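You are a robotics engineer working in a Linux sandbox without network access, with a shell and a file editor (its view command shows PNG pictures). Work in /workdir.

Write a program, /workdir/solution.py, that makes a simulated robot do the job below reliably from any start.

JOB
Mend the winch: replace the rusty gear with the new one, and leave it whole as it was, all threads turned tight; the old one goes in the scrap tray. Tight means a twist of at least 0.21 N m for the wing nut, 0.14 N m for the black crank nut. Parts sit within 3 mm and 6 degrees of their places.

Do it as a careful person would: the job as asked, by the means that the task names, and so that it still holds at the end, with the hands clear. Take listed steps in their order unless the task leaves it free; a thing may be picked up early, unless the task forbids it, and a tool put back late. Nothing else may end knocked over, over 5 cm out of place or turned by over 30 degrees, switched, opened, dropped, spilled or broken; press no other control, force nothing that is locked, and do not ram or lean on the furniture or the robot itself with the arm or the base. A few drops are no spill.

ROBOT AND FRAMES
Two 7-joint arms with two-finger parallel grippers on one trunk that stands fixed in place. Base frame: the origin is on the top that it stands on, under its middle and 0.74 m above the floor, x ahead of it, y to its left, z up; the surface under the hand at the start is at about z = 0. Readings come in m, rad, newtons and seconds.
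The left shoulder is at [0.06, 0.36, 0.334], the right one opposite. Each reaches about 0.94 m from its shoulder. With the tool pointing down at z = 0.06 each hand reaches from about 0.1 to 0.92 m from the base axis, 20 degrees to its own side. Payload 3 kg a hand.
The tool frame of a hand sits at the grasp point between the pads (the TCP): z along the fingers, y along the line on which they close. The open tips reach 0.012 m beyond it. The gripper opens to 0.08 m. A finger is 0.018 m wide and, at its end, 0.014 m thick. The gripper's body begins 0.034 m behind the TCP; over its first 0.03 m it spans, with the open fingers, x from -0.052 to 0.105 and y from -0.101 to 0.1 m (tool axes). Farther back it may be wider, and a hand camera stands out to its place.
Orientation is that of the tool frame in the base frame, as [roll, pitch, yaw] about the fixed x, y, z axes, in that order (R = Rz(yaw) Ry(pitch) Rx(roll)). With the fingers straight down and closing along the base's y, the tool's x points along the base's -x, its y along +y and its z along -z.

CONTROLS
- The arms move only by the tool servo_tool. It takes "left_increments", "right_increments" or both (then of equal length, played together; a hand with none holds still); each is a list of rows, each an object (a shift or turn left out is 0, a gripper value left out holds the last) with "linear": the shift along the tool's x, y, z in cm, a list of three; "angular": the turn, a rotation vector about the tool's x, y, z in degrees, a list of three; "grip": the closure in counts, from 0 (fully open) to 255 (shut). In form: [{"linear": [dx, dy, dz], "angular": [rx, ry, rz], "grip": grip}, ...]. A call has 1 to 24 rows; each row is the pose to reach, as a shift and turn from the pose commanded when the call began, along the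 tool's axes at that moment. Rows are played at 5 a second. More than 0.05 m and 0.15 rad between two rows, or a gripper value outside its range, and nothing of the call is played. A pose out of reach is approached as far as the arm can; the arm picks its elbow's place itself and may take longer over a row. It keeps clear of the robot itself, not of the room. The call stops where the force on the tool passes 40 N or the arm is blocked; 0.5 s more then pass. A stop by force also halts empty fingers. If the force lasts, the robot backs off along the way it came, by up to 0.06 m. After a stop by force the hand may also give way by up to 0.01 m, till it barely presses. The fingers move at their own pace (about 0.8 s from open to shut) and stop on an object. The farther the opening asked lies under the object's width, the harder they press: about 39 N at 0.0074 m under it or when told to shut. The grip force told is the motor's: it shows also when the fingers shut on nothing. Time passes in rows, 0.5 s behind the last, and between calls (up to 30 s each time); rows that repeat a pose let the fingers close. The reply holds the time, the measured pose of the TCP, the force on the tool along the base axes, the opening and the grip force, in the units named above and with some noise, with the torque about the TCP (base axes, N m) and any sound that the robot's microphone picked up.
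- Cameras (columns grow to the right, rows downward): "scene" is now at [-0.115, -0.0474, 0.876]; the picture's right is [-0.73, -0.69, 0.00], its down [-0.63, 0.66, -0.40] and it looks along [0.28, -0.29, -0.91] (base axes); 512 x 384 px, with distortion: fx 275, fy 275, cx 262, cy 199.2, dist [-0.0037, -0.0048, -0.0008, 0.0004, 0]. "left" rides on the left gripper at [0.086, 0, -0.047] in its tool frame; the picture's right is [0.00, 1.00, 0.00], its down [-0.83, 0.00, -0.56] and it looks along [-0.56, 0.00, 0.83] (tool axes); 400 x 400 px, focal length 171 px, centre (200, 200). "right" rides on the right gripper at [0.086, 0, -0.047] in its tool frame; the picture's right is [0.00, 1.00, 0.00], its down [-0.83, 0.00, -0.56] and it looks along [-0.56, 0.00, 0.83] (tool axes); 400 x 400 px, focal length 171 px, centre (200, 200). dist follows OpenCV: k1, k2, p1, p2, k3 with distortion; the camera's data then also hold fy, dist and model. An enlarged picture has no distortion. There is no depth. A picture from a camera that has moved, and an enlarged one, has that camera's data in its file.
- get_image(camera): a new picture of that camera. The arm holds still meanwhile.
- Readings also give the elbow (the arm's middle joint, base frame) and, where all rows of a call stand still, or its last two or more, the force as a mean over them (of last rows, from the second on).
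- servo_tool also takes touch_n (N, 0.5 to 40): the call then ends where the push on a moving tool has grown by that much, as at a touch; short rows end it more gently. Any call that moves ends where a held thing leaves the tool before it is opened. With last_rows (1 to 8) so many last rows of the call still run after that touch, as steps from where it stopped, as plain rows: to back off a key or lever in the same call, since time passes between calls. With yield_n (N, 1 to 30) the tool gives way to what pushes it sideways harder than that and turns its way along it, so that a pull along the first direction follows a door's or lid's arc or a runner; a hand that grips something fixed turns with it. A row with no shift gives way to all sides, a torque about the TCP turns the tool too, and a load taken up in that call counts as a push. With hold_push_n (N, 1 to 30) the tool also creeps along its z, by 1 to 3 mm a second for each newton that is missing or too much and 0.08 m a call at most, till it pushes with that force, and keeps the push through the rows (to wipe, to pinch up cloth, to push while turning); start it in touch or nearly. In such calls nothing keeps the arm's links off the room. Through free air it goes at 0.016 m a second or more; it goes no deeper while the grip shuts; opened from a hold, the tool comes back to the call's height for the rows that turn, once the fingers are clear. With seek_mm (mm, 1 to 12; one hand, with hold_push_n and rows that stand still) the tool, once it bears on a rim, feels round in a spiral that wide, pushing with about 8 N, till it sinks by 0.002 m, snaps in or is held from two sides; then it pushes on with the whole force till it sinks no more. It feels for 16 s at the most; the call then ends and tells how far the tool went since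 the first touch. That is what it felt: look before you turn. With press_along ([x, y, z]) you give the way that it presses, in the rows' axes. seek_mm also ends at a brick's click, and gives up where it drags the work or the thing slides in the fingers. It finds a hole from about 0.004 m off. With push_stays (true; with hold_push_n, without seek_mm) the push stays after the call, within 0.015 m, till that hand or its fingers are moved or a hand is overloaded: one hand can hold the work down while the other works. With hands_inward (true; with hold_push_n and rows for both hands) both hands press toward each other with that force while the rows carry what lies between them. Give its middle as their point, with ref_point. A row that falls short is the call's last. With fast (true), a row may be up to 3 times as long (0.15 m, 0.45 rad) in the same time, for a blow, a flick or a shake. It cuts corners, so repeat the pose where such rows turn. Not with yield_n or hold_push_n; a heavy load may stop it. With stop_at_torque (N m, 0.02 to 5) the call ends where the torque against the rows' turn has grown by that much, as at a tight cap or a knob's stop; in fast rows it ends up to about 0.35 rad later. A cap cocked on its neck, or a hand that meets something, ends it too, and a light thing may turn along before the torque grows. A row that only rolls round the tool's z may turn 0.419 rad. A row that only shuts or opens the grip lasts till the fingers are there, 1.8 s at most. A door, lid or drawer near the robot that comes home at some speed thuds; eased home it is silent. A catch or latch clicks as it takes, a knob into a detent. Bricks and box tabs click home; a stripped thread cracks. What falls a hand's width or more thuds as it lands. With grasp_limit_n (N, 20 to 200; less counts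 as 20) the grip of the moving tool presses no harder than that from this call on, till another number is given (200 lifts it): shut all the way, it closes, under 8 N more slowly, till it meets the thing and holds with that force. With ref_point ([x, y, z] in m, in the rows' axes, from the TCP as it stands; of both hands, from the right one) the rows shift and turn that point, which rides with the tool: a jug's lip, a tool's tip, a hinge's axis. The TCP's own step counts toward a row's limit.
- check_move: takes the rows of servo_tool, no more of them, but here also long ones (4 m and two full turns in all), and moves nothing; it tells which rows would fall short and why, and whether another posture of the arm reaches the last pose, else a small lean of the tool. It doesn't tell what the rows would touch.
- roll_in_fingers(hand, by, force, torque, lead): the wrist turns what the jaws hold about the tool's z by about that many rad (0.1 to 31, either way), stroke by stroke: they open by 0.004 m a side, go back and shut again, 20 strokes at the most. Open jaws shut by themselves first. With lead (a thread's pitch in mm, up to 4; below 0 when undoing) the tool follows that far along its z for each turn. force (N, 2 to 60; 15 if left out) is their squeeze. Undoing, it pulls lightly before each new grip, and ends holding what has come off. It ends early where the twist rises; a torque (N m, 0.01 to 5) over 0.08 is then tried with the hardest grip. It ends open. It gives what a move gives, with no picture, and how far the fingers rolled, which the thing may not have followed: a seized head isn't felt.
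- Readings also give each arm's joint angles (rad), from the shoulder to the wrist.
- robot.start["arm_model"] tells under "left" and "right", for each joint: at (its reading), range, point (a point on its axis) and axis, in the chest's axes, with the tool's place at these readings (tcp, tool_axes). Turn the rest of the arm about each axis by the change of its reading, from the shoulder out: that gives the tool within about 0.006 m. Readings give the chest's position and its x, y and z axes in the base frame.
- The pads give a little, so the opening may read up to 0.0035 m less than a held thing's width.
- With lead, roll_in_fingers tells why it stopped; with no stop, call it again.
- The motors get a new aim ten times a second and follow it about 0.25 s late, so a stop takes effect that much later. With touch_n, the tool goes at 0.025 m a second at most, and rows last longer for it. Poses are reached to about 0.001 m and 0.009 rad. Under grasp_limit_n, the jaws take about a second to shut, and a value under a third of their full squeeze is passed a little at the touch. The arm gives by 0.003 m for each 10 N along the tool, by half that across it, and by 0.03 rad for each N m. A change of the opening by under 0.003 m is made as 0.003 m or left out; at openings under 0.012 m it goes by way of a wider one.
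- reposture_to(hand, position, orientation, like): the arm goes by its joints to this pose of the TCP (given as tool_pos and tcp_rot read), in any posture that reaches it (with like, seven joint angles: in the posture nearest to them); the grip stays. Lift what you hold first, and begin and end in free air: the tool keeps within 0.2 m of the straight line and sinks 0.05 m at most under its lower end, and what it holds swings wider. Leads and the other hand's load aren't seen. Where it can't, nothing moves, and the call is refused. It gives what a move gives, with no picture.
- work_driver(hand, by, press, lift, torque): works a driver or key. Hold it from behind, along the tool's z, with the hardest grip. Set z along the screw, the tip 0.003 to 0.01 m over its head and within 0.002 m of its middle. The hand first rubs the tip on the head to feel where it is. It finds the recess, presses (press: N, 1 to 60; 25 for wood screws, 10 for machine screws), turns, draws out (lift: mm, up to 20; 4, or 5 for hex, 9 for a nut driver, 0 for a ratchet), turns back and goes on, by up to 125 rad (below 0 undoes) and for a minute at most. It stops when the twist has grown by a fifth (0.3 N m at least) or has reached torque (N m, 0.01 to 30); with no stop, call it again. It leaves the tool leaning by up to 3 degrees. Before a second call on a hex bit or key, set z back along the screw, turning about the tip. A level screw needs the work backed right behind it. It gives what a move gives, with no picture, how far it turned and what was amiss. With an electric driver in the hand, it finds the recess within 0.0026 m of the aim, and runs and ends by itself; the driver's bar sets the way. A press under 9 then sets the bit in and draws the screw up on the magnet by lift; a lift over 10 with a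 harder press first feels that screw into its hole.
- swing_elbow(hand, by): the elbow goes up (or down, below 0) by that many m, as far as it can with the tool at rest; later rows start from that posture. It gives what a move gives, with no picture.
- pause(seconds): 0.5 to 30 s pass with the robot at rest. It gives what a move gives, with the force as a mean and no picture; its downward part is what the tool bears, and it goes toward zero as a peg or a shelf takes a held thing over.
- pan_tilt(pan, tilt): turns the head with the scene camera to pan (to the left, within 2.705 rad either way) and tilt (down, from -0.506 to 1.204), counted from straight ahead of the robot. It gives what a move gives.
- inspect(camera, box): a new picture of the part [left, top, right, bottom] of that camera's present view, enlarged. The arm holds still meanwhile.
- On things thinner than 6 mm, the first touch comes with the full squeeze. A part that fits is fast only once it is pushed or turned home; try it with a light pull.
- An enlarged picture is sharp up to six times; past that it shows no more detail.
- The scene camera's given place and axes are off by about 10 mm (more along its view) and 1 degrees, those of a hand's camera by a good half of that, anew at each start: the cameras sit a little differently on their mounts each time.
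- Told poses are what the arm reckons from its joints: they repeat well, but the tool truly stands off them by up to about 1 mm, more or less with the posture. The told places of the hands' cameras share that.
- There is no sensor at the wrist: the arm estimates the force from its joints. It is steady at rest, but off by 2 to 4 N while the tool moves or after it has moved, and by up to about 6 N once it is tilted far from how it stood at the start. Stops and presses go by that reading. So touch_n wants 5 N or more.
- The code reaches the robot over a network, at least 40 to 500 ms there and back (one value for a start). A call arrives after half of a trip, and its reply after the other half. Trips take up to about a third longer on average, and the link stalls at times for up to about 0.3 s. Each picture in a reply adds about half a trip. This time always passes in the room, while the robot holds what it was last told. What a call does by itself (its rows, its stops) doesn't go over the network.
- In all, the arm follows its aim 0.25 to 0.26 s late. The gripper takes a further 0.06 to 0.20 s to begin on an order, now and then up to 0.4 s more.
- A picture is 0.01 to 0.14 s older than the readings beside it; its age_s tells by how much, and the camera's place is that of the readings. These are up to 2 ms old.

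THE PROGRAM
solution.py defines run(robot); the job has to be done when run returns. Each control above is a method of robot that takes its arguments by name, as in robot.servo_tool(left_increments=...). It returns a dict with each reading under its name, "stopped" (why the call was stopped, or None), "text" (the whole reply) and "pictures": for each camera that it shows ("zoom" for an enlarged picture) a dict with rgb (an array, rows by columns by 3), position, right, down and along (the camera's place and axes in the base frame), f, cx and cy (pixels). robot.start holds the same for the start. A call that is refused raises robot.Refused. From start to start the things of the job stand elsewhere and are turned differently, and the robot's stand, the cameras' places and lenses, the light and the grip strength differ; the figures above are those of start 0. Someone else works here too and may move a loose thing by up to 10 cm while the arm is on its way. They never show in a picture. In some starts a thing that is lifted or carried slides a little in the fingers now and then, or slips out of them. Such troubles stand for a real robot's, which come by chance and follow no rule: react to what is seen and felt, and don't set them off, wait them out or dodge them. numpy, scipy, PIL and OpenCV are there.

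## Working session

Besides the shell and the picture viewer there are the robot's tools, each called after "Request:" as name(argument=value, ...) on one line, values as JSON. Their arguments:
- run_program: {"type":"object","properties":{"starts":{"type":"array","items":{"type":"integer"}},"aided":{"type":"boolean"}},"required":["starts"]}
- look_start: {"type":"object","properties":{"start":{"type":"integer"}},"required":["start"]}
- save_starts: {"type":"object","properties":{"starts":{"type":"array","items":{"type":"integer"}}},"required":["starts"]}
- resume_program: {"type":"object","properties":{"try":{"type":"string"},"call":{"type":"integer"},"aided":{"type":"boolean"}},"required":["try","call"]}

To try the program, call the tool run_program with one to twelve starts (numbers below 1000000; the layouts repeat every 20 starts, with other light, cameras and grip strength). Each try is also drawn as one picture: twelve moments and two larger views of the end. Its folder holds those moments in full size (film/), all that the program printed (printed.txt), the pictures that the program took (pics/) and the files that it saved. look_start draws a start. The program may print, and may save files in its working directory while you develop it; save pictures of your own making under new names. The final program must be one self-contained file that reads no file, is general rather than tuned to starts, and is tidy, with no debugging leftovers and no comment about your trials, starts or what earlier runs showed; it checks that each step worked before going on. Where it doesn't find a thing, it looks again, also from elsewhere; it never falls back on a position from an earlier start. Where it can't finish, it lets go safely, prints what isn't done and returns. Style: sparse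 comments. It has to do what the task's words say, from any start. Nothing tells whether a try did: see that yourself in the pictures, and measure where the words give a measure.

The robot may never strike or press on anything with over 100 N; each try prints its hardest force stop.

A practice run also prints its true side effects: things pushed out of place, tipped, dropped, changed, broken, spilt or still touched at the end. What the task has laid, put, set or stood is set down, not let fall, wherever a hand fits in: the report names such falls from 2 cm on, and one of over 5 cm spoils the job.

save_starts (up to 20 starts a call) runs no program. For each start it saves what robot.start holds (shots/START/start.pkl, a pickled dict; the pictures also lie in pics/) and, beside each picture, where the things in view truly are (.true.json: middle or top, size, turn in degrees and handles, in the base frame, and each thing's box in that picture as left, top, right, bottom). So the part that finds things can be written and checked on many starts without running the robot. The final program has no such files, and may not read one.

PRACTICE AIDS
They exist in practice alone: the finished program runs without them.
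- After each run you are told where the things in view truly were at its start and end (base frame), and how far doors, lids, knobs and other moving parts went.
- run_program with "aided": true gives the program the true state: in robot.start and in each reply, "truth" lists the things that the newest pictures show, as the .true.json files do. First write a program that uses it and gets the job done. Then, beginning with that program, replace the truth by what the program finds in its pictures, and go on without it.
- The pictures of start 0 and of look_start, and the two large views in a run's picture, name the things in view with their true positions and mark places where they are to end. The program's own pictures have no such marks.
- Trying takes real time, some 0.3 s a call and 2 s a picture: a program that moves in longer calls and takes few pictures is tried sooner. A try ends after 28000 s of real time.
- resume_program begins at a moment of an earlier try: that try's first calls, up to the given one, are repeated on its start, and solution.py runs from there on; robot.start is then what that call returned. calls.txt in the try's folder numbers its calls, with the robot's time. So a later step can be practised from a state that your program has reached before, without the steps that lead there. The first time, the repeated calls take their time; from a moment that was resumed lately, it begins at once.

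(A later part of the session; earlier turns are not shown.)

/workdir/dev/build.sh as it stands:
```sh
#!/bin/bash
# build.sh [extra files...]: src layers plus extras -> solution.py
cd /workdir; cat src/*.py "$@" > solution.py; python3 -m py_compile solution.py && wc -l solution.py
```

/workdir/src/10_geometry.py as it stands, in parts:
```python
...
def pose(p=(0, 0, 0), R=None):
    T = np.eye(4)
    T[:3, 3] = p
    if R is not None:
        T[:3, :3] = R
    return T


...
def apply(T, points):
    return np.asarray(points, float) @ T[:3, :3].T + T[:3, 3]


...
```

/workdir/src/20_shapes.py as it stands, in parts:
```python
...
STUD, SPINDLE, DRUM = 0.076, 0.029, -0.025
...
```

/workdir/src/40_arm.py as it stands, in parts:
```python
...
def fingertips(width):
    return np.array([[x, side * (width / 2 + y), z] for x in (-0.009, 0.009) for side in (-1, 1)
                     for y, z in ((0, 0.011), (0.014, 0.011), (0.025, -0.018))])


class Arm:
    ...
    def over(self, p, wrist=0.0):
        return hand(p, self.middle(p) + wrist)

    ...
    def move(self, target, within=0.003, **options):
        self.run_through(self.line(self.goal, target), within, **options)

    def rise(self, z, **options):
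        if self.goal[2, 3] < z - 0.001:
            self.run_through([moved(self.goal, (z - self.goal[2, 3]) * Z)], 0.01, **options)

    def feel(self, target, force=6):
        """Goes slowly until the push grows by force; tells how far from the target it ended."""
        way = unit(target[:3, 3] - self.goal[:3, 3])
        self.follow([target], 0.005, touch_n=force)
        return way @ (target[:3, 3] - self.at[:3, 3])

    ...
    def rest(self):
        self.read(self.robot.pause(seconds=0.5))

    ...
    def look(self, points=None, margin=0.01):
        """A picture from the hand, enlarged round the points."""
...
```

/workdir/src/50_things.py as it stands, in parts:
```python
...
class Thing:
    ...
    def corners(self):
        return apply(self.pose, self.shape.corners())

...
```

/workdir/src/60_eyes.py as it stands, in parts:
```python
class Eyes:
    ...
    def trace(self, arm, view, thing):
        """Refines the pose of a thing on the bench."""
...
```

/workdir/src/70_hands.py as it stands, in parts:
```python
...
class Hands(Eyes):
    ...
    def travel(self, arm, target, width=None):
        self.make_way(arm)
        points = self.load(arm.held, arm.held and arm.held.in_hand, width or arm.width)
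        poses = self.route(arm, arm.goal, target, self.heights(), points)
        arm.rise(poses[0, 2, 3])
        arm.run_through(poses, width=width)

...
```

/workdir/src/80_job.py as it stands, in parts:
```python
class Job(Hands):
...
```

View /tmp/m.png

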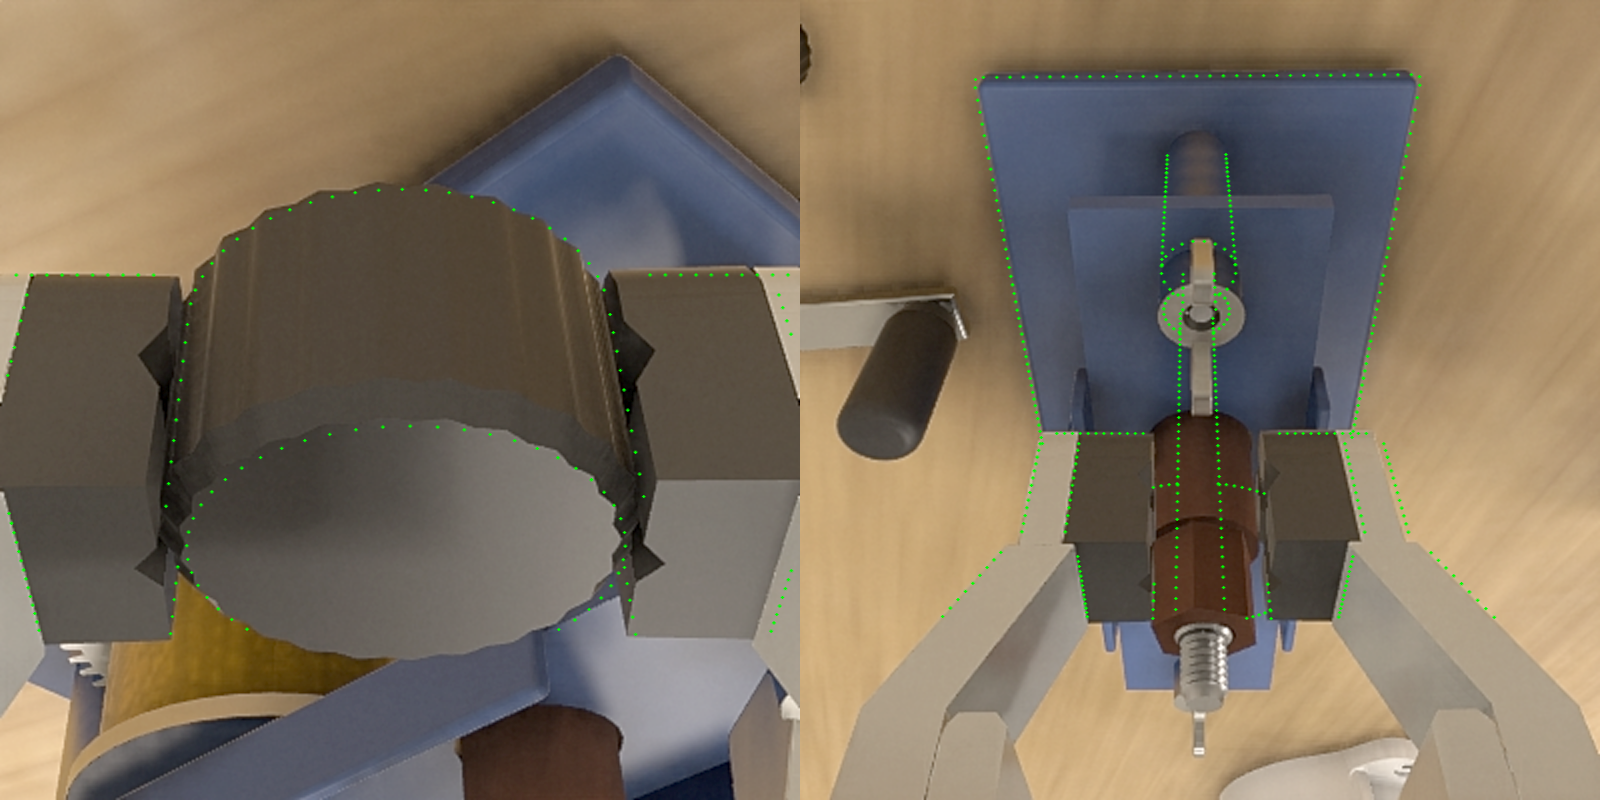

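```bash
cd /workdir; cat > dev/x_cal.py <<'E'


def _probe(self):
    arm, winch = self.arm, self.winch
    p = apply(winch.pose, [SPINDLE, 0, 0]) * [1, 1, 0]
    for wrist, z in ((1.8, 0.145), (0, 0.145), (-1.8, 0.145)):
        self.travel(arm, arm.over(p + z * Z, wrist), 0.04)
        view = arm.look(np.r_[winch.corners(), apply(arm.at, fingertips(arm.width))])
        keep = winch.pose
        self.trace(arm, view, winch)
        winch.pose = keep
    arm.move(arm.over(p + 0.135 * Z, 0), width=0)
    arm.feel(arm.over(p + 0.12 * Z, 0), 6)
    arm.rest()
    print(arm.side, 'seen z %.1f felt z %.1f f %.1f' % (winch.pose[2, 3] * 1000, arm.at[2, 3] * 1000 - 128, arm.force[2]), 'mount', arm.mount.error * 1000)
    arm.rise(0.16)


Job.probe = _probe
Job.steps = lambda self: [(self.survey,), (self.make_room,), (self.calibrate,), (self.probe,), (self.put_back,)]
E
dev/build.sh dev/log.py dev/x_cal.py
```

```text
1500 solution.py
```

Request:
run_program(starts=[0,6,18,3,7,10,13,16], aided=true)

```text
start 0: the program ran to its end; ended at 103 s after 50 calls; force stops 0; side effects: none; picture: runs/021_start0/film.png
truly, at the start (base frame, m): winch frame middle [0.201, -0.168, 0.055], turned -136.0 degrees; new gear middle [0.354, -0.372, 0.044], turned -142.0 degrees; winch cover plate middle [0.201, -0.168, 0.06], turned -136.0 degrees; winch crank middle [0.204, -0.214, 0.106], turned -136.0 degrees; wing nut middle [0.255, -0.115, 0.067], turned -136.0 degrees; wing nut middle [0.146, -0.221, 0.067], turned -136.0 degrees; black crank nut middle [0.18, -0.188, 0.108], turned -136.0 degrees; winch scrap top [0.384, -0.506, 0.004], turned -118.0 degrees; leaflet middle [0.597, -0.23, 0.133], turned -87.0 degrees; scrap tray middle [0.384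, -0.506, 0.018], turned -118.0 degrees; oil can middle [0.63, 0.18, 0.093], turned -75.0 degrees
truly, at the end (base frame, m): winch frame middle [0.203, -0.163, 0.055], turned -136.0 degrees; new gear middle [0.354, -0.372, 0.044], turned -142.0 degrees; winch cover plate middle [0.203, -0.163, 0.06], turned -136.0 degrees; winch crank middle [0.207, -0.208, 0.106], turned -136.0 degrees; wing nut middle [0.258, -0.11, 0.067], turned -136.0 degrees; wing nut middle [0.148, -0.216, 0.067], turned -136.0 degrees; black crank nut middle [0.182, -0.183, 0.108], turned -136.0 degrees; rusty gear middle [0.182, -0.183, 0.056], turned -136.0 degrees; winch scrap top [0.384, -0.506, 0.004], turned -118.0 degrees; scrap tray middle [0.384, -0.506, 0.018], turned -118.0 degrees; leaflet middle [0.597, -0.23, 0.133], turned -87.0 degrees
left seen z 0.0 felt z 0.8 f -0.1 mount [-3.47  0.67  0.92 -5.02  6.52 -3.95]
steps 5

start 6: the program ran to its end; ended at 112 s after 52 calls; force stops 0; side effects: none; picture: runs/021_start6/film.png
truly, at the start (base frame, m): winch frame middle [0.212, -0.198, 0.055], turned -115.0 degrees; new gear middle [0.437, -0.259, 0.044], turned -150.0 degrees; winch cover plate middle [0.212, -0.198, 0.06], turned -115.0 degrees; winch crank middle [0.232, -0.239, 0.106], turned -115.0 degrees; black crank nut middle [0.2, -0.224, 0.108], turned -115.0 degrees; winch scrap top [0.329, -0.464, 0.004], turned -132.0 degrees; scrap tray middle [0.329, -0.464, 0.018], turned -132.0 degrees; leaflet middle [0.617, -0.241, 0.133], turned -89.0 degrees; oil can middle [0.63, 0.18, 0.093], turned -75.0 degrees; wire brush middle [0.62, -0.72, 0.02], turned -98.0 degrees
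truly, at the end (base frame, m): winch frame middle [0.219, -0.195, 0.055], turned -114.0 degrees; new gear middle [0.437, -0.259, 0.044], turned -150.0 degrees; winch cover plate middle [0.219, -0.195, 0.06], turned -114.0 degrees; winch crank middle [0.239, -0.237, 0.106], turned -114.0 degrees; wing nut middle [0.25, -0.126, 0.067], turned -114.0 degrees; black crank nut middle [0.207, -0.222, 0.108], turned -114.0 degrees; rusty gear middle [0.207, -0.222, 0.056], turned -114.0 degrees; winch scrap top [0.329, -0.464, 0.004], turned -132.0 degrees; scrap tray middle [0.329, -0.464, 0.018], turned -132.0 degrees; leaflet middle [0.617, -0.241, 0.133], turned -89.0 degrees
left seen z -0.6 felt z 0.2 f -0.3 mount [  4.92   0.72 -12.93  12.05  -4.82 -10.67]
steps 5

start 18: the program ran to its end; ended at 117 s after 55 calls; force stops 0; side effects: none; picture: runs/021_start18/film.png
truly, at the start (base frame, m): winch frame middle [0.121, -0.142, 0.055], turned -10.0 degrees; winch cover plate middle [0.121, -0.142, 0.06], turned -10.0 degrees; winch crank middle [0.156, -0.113, 0.106], turned -10.0 degrees; wing nut middle [0.047, -0.128, 0.067], turned -10.0 degrees; wing nut middle [0.196, -0.156, 0.067], turned -10.0 degrees; black crank nut middle [0.15, -0.147, 0.108], turned -10.0 degrees; leaflet middle [0.413, -0.246, 0.133], turned -95.0 degrees; oil can middle [0.48, 0.13, 0.093], turned -75.0 degrees; wire brush middle [0.47, -0.77, 0.02], turned -98.0 degrees
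truly, at the end (base frame, m): winch frame middle [0.124, -0.136, 0.055], turned -13.0 degrees; new gear middle [0.236, -0.359, 0.044], turned 143.0 degrees; winch cover plate middle [0.124, -0.136, 0.06], turned -13.0 degrees; winch crank middle [0.16, -0.109, 0.106], turned -14.0 degrees; wing nut middle [0.05, -0.119, 0.067], turned -13.0 degrees; wing nut middle [0.198, -0.154, 0.067], turned -13.0 degrees; black crank nut middle [0.152, -0.143, 0.108], turned -13.0 degrees; rusty gear middle [0.152, -0.143, 0.056], turned -13.0 degrees; leaflet middle [0.416, -0.246, 0.133], turned -96.0 degrees; oil can middle [0.48, 0.13, 0.093], turned -75.0 degrees; scrap tray middle [0.181, -0.545, 0.018], turned -83.0 degrees
right seen z -0.9 felt z 0.3 f 1.0 mount [ 2.31 -5.26 -7.78 -0.96 -4.33  2.33]
steps 5

start 3: the program ran to its end; ended at 92 s after 53 calls; force stops 0; side effects: none; picture: runs/021_start3/film.png
truly, at the start (base frame, m): winch frame middle [0.294, 0.166, 0.055], turned -24.0 degrees; new gear middle [0.313, 0.014, 0.044], turned 132.0 degrees; winch cover plate middle [0.294, 0.166, 0.06], turned -24.0 degrees; winch crank middle [0.335, 0.187, 0.106], turned -24.0 degrees; wing nut middle [0.364, 0.136, 0.067], turned -24.0 degrees; black crank nut middle [0.321, 0.154, 0.108], turned -24.0 degrees; rusty gear middle [0.321, 0.155, 0.056], turned -24.0 degrees; winch scrap top [0.23, -0.154, 0.004], turned -162.0 degrees; oil can middle [0.63, 0.58, 0.093], turned -75.0 degrees; leaflet middle [0.599, 0.17, 0.133], turned -84.0 degrees; scrap tray middle [0.23, -0.154, 0.018], turned -162.0 degrees
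truly, at the end (base frame, m): winch frame middle [0.295, 0.159, 0.055], turned -23.0 degrees; new gear middle [0.313, 0.014, 0.044], turned 132.0 degrees; winch cover plate middle [0.295, 0.159, 0.06], turned -23.0 degrees; winch crank middle [0.336, 0.181, 0.106], turned -22.0 degrees; wing nut middle [0.225, 0.189, 0.067], turned -23.0 degrees; wing nut middle [0.366, 0.13, 0.067], turned -23.0 degrees; black crank nut middle [0.322, 0.148, 0.108], turned -23.0 degrees; rusty gear middle [0.322, 0.148, 0.056], turned -23.0 degrees; winch scrap top [0.23, -0.154, 0.004], turned -162.0 degrees; leaflet middle [0.599, 0.17, 0.133], turned -84.0 degrees; scrap tray middle [0.23, -0.154, 0.018], turned -162.0 degrees; oil can middle [0.63, 0.58, 0.093], turned -75.0 degrees
right seen z -0.5 felt z 0.4 f 1.9 mount [ 0.12 -0.26 -2.38 -1.65 -8.98 -7.82]
steps 5

start 7: the program ran to its end; ended at 83 s after 33 calls; force stops 0; side effects: none; picture: runs/021_start7/film.png
truly, at the start (base frame, m): winch frame middle [0.324, 0.105, 0.055], turned -76.0 degrees; new gear middle [0.181, -0.246, 0.044], turned -129.0 degrees; winch cover plate middle [0.324, 0.105, 0.06], turned -76.0 degrees; winch crank middle [0.365, 0.085, 0.106], turned -76.0 degrees; wing nut middle [0.306, 0.179, 0.067], turned -76.0 degrees; wing nut middle [0.342, 0.031, 0.067], turned -76.0 degrees; black crank nut middle [0.331, 0.077, 0.108], turned -76.0 degrees; rusty gear middle [0.331, 0.077, 0.056], turned -76.0 degrees; winch scrap top [0.317, -0.123, 0.004], turned 164.0 degrees; oil can middle [0.63, 0.38, 0.093], turned -75.0 degrees; leaflet middle [0.556, -0.039, 0.133], turned -83.0 degrees; scrap tray middle [0.317, -0.123, 0.018], turned 164.0 degrees
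truly, at the end (base frame, m): winch frame middle [0.324, 0.105, 0.055], turned -76.0 degrees; new gear middle [0.181, -0.246, 0.044], turned -129.0 degrees; winch cover plate middle [0.324, 0.105, 0.06], turned -76.0 degrees; winch crank middle [0.365, 0.085, 0.106], turned -76.0 degrees; wing nut middle [0.306, 0.179, 0.067], turned -76.0 degrees; wing nut middle [0.342, 0.031, 0.067], turned -76.0 degrees; black crank nut middle [0.331, 0.077, 0.108], turned -76.0 degrees; rusty gear middle [0.331, 0.077, 0.056], turned -76.0 degrees; winch scrap top [0.317, -0.123, 0.004], turned 164.0 degrees; scrap tray middle [0.317, -0.123, 0.018], turned 164.0 degrees; leaflet middle [0.556, -0.039, 0.133], turned -83.0 degrees; oil can middle [0.63, 0.38, 0.093], turned -75.0 degrees
right seen z -0.5 felt z 0.2 f 2.4 mount [ -3.53  -3.92 -10.79  -4.67   1.04  -4.85]
steps 5

start 10: the program ran to its end; ended at 83 s after 33 calls; force stops 0; side effects: none; picture: runs/021_start10/film.png
truly, at the start (base frame, m): winch frame middle [0.34, 0.05, 0.055], turned -21.0 degrees; new gear middle [0.476, -0.262, 0.044], turned -30.0 degrees; winch cover plate middle [0.34, 0.05, 0.06], turned -21.0 degrees; winch crank middle [0.38, 0.073, 0.106], turned -21.0 degrees; black crank nut middle [0.367, 0.04, 0.108], turned -21.0 degrees; winch scrap top [0.151, -0.19, 0.004], turned 154.0 degrees; leaflet middle [0.601, 0.009, 0.133], turned -83.0 degrees; oil can middle [0.63, 0.38, 0.093], turned -75.0 degrees; wire brush middle [0.62, -0.52, 0.02], turned -98.0 degrees
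truly, at the end (base frame, m): winch frame middle [0.34, 0.05, 0.055], turned -21.0 degrees; new gear middle [0.476, -0.262, 0.044], turned -30.0 degrees; winch cover plate middle [0.34, 0.05, 0.06], turned -21.0 degrees; winch crank middle [0.38, 0.073, 0.106], turned -21.0 degrees; wing nut middle [0.269, 0.078, 0.067], turned -21.0 degrees; wing nut middle [0.411, 0.023, 0.067], turned -21.0 degrees; black crank nut middle [0.367, 0.04, 0.108], turned -21.0 degrees; rusty gear middle [0.367, 0.04, 0.056], turned -21.0 degrees; winch scrap top [0.151, -0.19, 0.004], turned 154.0 degrees; leaflet middle [0.601, 0.009, 0.133], turned -83.0 degrees; scrap tray middle [0.151, -0.19, 0.018], turned 154.0 degrees; oil can middle [0.63, 0.38, 0.093], turned -75.0 degrees
right seen z -0.1 felt z 0.8 f -0.6 mount [ 0.79 -7.76  5.79  6.82  1.    1.99]
steps 5

start 13: the program ran to its end; ended at 63 s after 29 calls; force stops 0; side effects: none; picture: runs/021_start13/film.png
truly, at the start (base frame, m): winch frame middle [0.213, 0.085, 0.055], turned -80.0 degrees; new gear middle [0.339, 0.052, 0.044], turned -90.0 degrees; winch cover plate middle [0.213, 0.085, 0.06], turned -80.0 degrees; winch crank middle [0.253, 0.062, 0.106], turned -80.0 degrees; wing nut middle [0.201, 0.16, 0.067], turned -80.0 degrees; wing nut middle [0.226, 0.01, 0.067], turned -80.0 degrees; black crank nut middle [0.218, 0.056, 0.108], turned -80.0 degrees; winch scrap top [0.262, -0.136, 0.004], turned 72.0 degrees; leaflet middle [0.501, 0.188, 0.133], turned -89.0 degrees; oil can middle [0.63, 0.58, 0.093], turned -75.0 degrees; scrap tray middle [0.262, -0.136, 0.018], turned 72.0 degrees; wire brush middle [0.62, -0.32, 0.02], turned -98.0 degrees
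truly, at the end (base frame, m): winch frame middle [0.209, 0.086, 0.055], turned -87.0 degrees; new gear middle [0.339, 0.052, 0.044], turned -90.0 degrees; winch cover plate middle [0.209, 0.086, 0.06], turned -87.0 degrees; winch crank middle [0.245, 0.059, 0.106], turned -86.0 degrees; wing nut middle [0.204, 0.161, 0.067], turned -87.0 degrees; wing nut middle [0.213, 0.01, 0.067], turned -87.0 degrees; black crank nut middle [0.21, 0.057, 0.108], turned -87.0 degrees; rusty gear middle [0.21, 0.057, 0.056], turned -87.0 degrees; winch scrap top [0.262, -0.136, 0.004], turned 72.0 degrees; scrap tray middle [0.262, -0.136, 0.018], turned 72.0 degrees; leaflet middle [0.501, 0.188, 0.133], turned -89.0 degrees; wire brush middle [0.62, -0.32, 0.02], turned -98.0 degrees
Not done: the winch is not where it was
steps 2

start 16: the program ran to its end; ended at 85 s after 32 calls; force stops 0; side effects: none; picture: runs/021_start16/film.png
truly, at the start (base frame, m): winch frame middle [0.305, 0.074, 0.055], turned -118.0 degrees; new gear middle [0.255, -0.175, 0.044], turned -40.0 degrees; winch cover plate middle [0.305, 0.074, 0.06], turned -118.0 degrees; winch crank middle [0.323, 0.032, 0.106], turned -118.0 degrees; wing nut middle [0.34, 0.141, 0.067], turned -118.0 degrees; wing nut middle [0.27, 0.007, 0.067], turned -118.0 degrees; black crank nut middle [0.292, 0.048, 0.108], turned -118.0 degrees; winch scrap top [0.112, -0.153, 0.004], turned -169.0 degrees; leaflet middle [0.589, -0.09, 0.133], turned -81.0 degrees; oil can middle [0.63, 0.38, 0.093], turned -75.0 degrees
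truly, at the end (base frame, m): winch frame middle [0.305, 0.074, 0.055], turned -118.0 degrees; new gear middle [0.255, -0.175, 0.044], turned -40.0 degrees; winch cover plate middle [0.305, 0.074, 0.06], turned -118.0 degrees; winch crank middle [0.323, 0.032, 0.106], turned -118.0 degrees; wing nut middle [0.34, 0.141, 0.067], turned -118.0 degrees; wing nut middle [0.27, 0.007, 0.067], turned -118.0 degrees; black crank nut middle [0.292, 0.048, 0.108], turned -118.0 degrees; rusty gear middle [0.292, 0.048, 0.056], turned -118.0 degrees; winch scrap top [0.112, -0.153, 0.004], turned -169.0 degrees; scrap tray middle [0.112, -0.153, 0.018], turned -169.0 degrees; leaflet middle [0.589, -0.09, 0.133], turned -81.0 degrees; wire brush middle [0.62, -0.52, 0.02], turned -98.0 degrees
left seen z -1.1 felt z 0.2 f 1.7 mount [ 1.85 -0.52  5.11  3.9   6.24 -2.18]
steps 5
```

```bash
cd /workdir; grep -v "^        T" runs/021_start13/log.txt | sed -n '/step 2/,$p' | cut -c1-220; grep "T winch frame" runs/021_start13/log.txt; echo; grep -v "^        T" runs/021_start18/log.txt | sed -n '/step 2/,$p' | cut -c1-200;  grep "T winch frame" runs/021_start18/log.txt
```

```text
== step 2 make_room after call 18
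   > slide_winch  
   > choose winch   
     plan ('left', '[83.0 0.0 59.0] yaw 0.0 lean 34.4', '[227.1 86.2 -2.2] yaw -100.4 lean 0.1')
   > grasp left winch 
  #19 servo_tool left_=24 t50 [263.4 113.5 132.6] yaw -72.6 lean 27.1 f[ 0. -1. -1.] tq -0.02 w 70.1 q3 0.50 q7 -0.20
  #20 servo_tool left_=5 t51 [228.3 4.7 106.3] yaw -80.4 lean 34.6 f[ 2. -2. -1.] tq 0.17 w 70.1 q3 0.57 q7 0.02
  #21 swing_elbow hand=left by=0.2 t53 [228.3 4.2 107.5] yaw -80.4 lean 34.4 f[ 2. -2. -1.] tq -0.05 w 70.1 q3 0.18 q7 -0.08
  #22 inspect camer=left box=[110, 0, 400, 290]
     match n3034 [214.5 85.5 0.5] yaw -80.3 lean 0.5 q 0.77 (1.3s)
  #23 servo_tool left_=1 t54 [228.1 3.1 107.4] yaw -80.4 lean 34.9 f[ 1. -1. -1.] tq -0.07 w 70.1 q3 0.18 q7 -0.08
  #24 servo_tool left_=10 touch=8 t57 [228.7 3.0 58.2] yaw -80.4 lean 34.9 f[ 1. -1. -1.] tq 0.16 w 70.1 q3 0.17 q7 -0.04
  #25 servo_tool left_=1 t58 [227.8 2.8 58.3] yaw -80.4 lean 34.9 f[ 1. -4. -1.] tq 0.12 w 45.8 q3 0.17 q7 -0.04
  #26 servo_tool left_=8 t60 [212.7 2.7 56.8] yaw -98.4 lean 34.5 f[ 3. -7.  2.] tq 1.23 w 49.6 q3 0.17 q7 -0.16
  #27 servo_tool left_=1 t62 [212.4 2.7 56.5] yaw -98.5 lean 34.5 f[ 0. -2. -0.] tq -0.14 w 70.1 q3 0.17 q7 -0.16
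  #28 servo_tool left_=1 t63 [212.0 4.1 86.2] yaw -100.6 lean 34.9 f[ 2. -3. -1.] tq -0.22 w 70.1 q3 0.18 q7 -0.20
  #29 inspect camer=left box=[88, 0, 400, 312]
     match n3034 [216.6 88.7 -1.8] yaw -96.5 lean 0.1 q 0.20 (0.7s)
        T winch frame [0.213, 0.085, 0.055] y-80.0 t0 z0.0
        T winch frame [0.209, 0.086, 0.055] y-87.0 t0 z0.0

== step 2 make_room after call 17
   > slide_winch  
   > choose winch   
     plan ('right', '[83.0 0.0 59.0] yaw 0.0 lean 34.4', '[269.9 81.4 -1.3] yaw 9.4 lean 0.1')
   > grasp right winch 
  #18 servo_tool right=23 t57 [201.2 -158.7 87.4] yaw -10.5 lean 34.4 f[0. 0. 1.] tq 0.14 w 70.0 q3 -0.66 q7 0.35
  #19 swing_elbow hand=right by=0.2 t58 [201.5 -159.1 87.7] yaw -10.5 lean 34.5 f[0. 1. 2.] tq 0.18 w 70.0 q3 -0.66 q7 0.35
  #20 inspect camer=right box=[85, 0, 400, 315]
     match n3034 [120.3 -141.7 0.5] yaw -10.6 lean 0.3 q 0.86 (0.3s)
  #21 servo_tool right=1 t59 [201.9 -156.1 87.8] yaw -10.6 lean 34.5 f[-0. -1.  2.] tq 0.00 w 70.0 q3 -0.66 q7 0.34
  #22 servo_tool right=6 touch=8 t61 [201.8 -156.0 59.2] yaw -10.5 lean 34.5 f[-0.  0.  2.] tq 0.22 w 70.0 q3 -0.61 q7 0.17
  #23 servo_tool right=1 t63 [201.7 -157.1 59.0] yaw -10.7 lean 34.6 f[-2. -3.  4.] tq 0.12 w 45.8 q3 -0.62 q7 0.17
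  #24 servo_tool right=24 t68 [320.0 42.2 57.5] yaw 6.6 lean 34.7 f[-7. -7.  3.] tq 0.63 w 46.5 q3 -0.55 q7 0.22
  #25 servo_tool right=6 t70 [349.9 92.4 57.8] yaw 10.7 lean 35.0 f[ -6. -11.   6.] tq 0.58 w 46.5 q3 -0.50 q7 0.25
  #26 servo_tool right=1 t71 [349.8 92.3 57.8] yaw 10.7 lean 34.9 f[ 0. -1.  2.] tq -0.22 w 70.3 q3 -0.50 q7 0.24
  #27 servo_tool right=1 t72 [352.1 94.5 88.2] yaw 9.2 lean 34.4 f[-0.  0.  2.] tq 0.00 w 70.3 q3 -0.51 q7 0.29
  #28 inspect camer=right box=[89, 0, 400, 311]
     match n3034 [267.0 73.4 0.6] yaw 13.3 lean 0.5 q 0.79 (0.3s)
== step 3 calibrate after call 28
  #29 servo_tool right=1 t73 [351.9 94.6 103.0] yaw 9.3 lean 34.5 f[ 1. -0.  1.] tq 0.03 w 70.3 q3 -0.52 q7 0.30
  #30 servo_tool right=8 t76 [268.1 78.3 160.4] yaw 56.4 lean 0.6 f[-0. -1.  1.] tq -0.06 w 40.3 q3 -0.59 q7 0.06
  #31 servo_tool right=1 t76 [267.3 72.8 160.4] yaw 57.9 lean 0.1 f[-0.  0.  0.] tq 0.06 w 40.3 q3 -0.59 q7 0.03
  #32 inspect camer=right box=[52, 63, 341, 352]
  #33 servo_tool right=14 t80 [266.9 73.0 160.1] yaw 161.1 lean 0.1 f[-1. -1.  0.] tq 0.05 w 40.3 q3 -0.38 q7 -1.73
  #34 inspect camer=right box=[45, 58, 339, 352]
     match n3034 [269.1 71.6 -0.3] yaw 13.3 lean 0.2 q 0.78 (0.3s)
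   > trace_fitted  crank
     match n440 [296.5 79.2 81.4] yaw 12.5 lean 1.2 q 0.83 (0.1s)
   > trace_fitted  wing nut
     match n298 [194.3 55.6 57.2] yaw 12.9 lean 0.2 q 0.83 (0.1s)
   > trace_fitted  wing nut
     match n298 [342.5 89.7 57.2] yaw 13.3 lean 0.5 q 0.89 (0.2s)
== step 4 _probe after call 34
  #35 servo_tool right=7 t83 [296.7 78.6 144.4] yaw -150.1 lean 0.3 f[-0.  0.  0.] tq 0.00 w 40.3 q3 -0.34 q7 -2.66
  #36 inspect camer=right box=[31, 77, 322, 368]
     match n3034 [268.5 73.0 -0.6] yaw 13.0 lean 0.2 q 0.76 (0.4s)
  #37 servo_tool right=14 t87 [296.7 78.5 144.4] yaw 106.5 lean 0.1 f[0. 0. 0.] tq -0.04 w 40.3 q3 -0.58 q7 -0.93
  #38 inspect camer=right box=[72, 102, 341, 371]
     match n3034 [268.4 72.8 -1.1] yaw 13.0 lean 0.1 q 0.83 (0.3s)
  #39 servo_tool right=14 t91 [296.5 78.4 144.1] yaw 3.4 lean 0.1 f[0. 0. 1.] tq 0.06 w 40.3 q3 -0.89 q7 0.74
  #40 inspect camer=right box=[40, 2, 391, 353]
     match n3034 [268.2 72.7 -0.9] yaw 13.0 lean 0.2 q 0.74 (0.3s)
  #41 servo_tool right=14 t94 [296.4 78.5 134.6] yaw 106.8 lean 0.3 f[-1. -0.  0.] tq -0.05 w 0.0 q3 -0.55 q7 -0.94
  #42 servo_tool right=4 touch=6 t96 [296.1 78.5 128.3] yaw 106.6 lean 0.3 f[-0. -1.  2.] tq -0.06 w 0.0 q3 -0.54 q7 -0.95 STOP stopped in row 4 (right hand): the force on the tool changed by as much 
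  #43 pause secon=0.5 t97 [296.1 78.5 128.3] yaw 106.6 lean 0.3 f[-0. -0.  1.] tq -0.07 w 0.0 q3 -0.54 q7 -0.95
  #44 servo_tool right=2 t98 [296.3 77.9 159.8] yaw 106.5 lean 0.3 f[ 0. -0.  1.] tq 0.11 w 0.0 q3 -0.57 q7 -0.88
== step 5 put_back after call 44
   > slide_winch  
   > choose winch   
     plan ('right', '[83.0 0.0 59.0] yaw 0.0 lean 34.4', '[120.3 -141.7 0.5] yaw -10.6 lean 0.3')
   > grasp right winch 
  #45 servo_tool right=14 t101 [349.3 91.0 87.6] yaw 12.8 lean 34.3 f[-0.  0.  1.] tq 0.08 w 69.6 q3 -0.59 q7 0.22
  #46 swing_elbow hand=right by=0.2 t102 [349.5 90.9 87.8] yaw 12.9 lean 34.2 f[-0.  1.  1.] tq 0.04 w 69.6 q3 -0.26 q7 0.34
  #47 inspect camer=right box=[85, 0, 400, 315]
     match n3034 [267.8 72.7 -0.5] yaw 13.3 lean 0.3 q 0.81 (0.3s)
  #48 servo_tool right=1 t104 [348.3 91.5 87.4] yaw 13.0 lean 34.8 f[-0.  0.  1.] tq -0.01 w 69.6 q3 -0.26 q7 0.34
  #49 servo_tool right=6 touch=8 t105 [348.6 91.8 58.9] yaw 13.0 lean 34.7 f[ 0. -0.  2.] tq 0.10 w 69.6 q3 -0.24 q7 0.32
  #50 servo_tool right=1 t107 [348.6 92.1 58.9] yaw 12.9 lean 34.7 f[-1. -1.  5.] tq 0.08 w 45.8 q3 -0.24 q7 0.32
  #51 servo_tool right=24 t112 [229.6 -112.3 58.9] yaw -8.1 lean 34.2 f[ 4.  8. -0.] tq -0.92 w 45.8 q3 -0.27 q7 0.24
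  #52 servo_tool right=5 t114 [203.8 -155.1 59.2] yaw -12.5 lean 34.4 f[ 6.  9. -0.] tq -0.88 w 45.8 q3 -0.28 q7 0.21
  #53 servo_tool right=1 t116 [203.8 -155.1 59.1] yaw -12.7 lean 34.4 f[0. 1. 2.] tq 0.16 w 70.0 q3 -0.28 q7 0.21
  #54 servo_tool right=1 t116 [201.5 -157.2 89.7] yaw -10.8 lean 34.4 f[0. 1. 2.] tq 0.12 w 70.0 q3 -0.30 q7 0.34
  #55 inspect camer=right box=[83, 0, 400, 317]
     match n3034 [123.2 -136.4 -0.7] yaw -13.4 lean 0.4 q 0.86 (0.3s)
        T winch frame [0.121, -0.142, 0.055] y-10.0 t0 z0.0
        T winch frame [0.268, 0.073, 0.055] y13.0 t0 z0.0
        T winch frame [0.124, -0.136, 0.055] y-13.0 t0 z0.0
```

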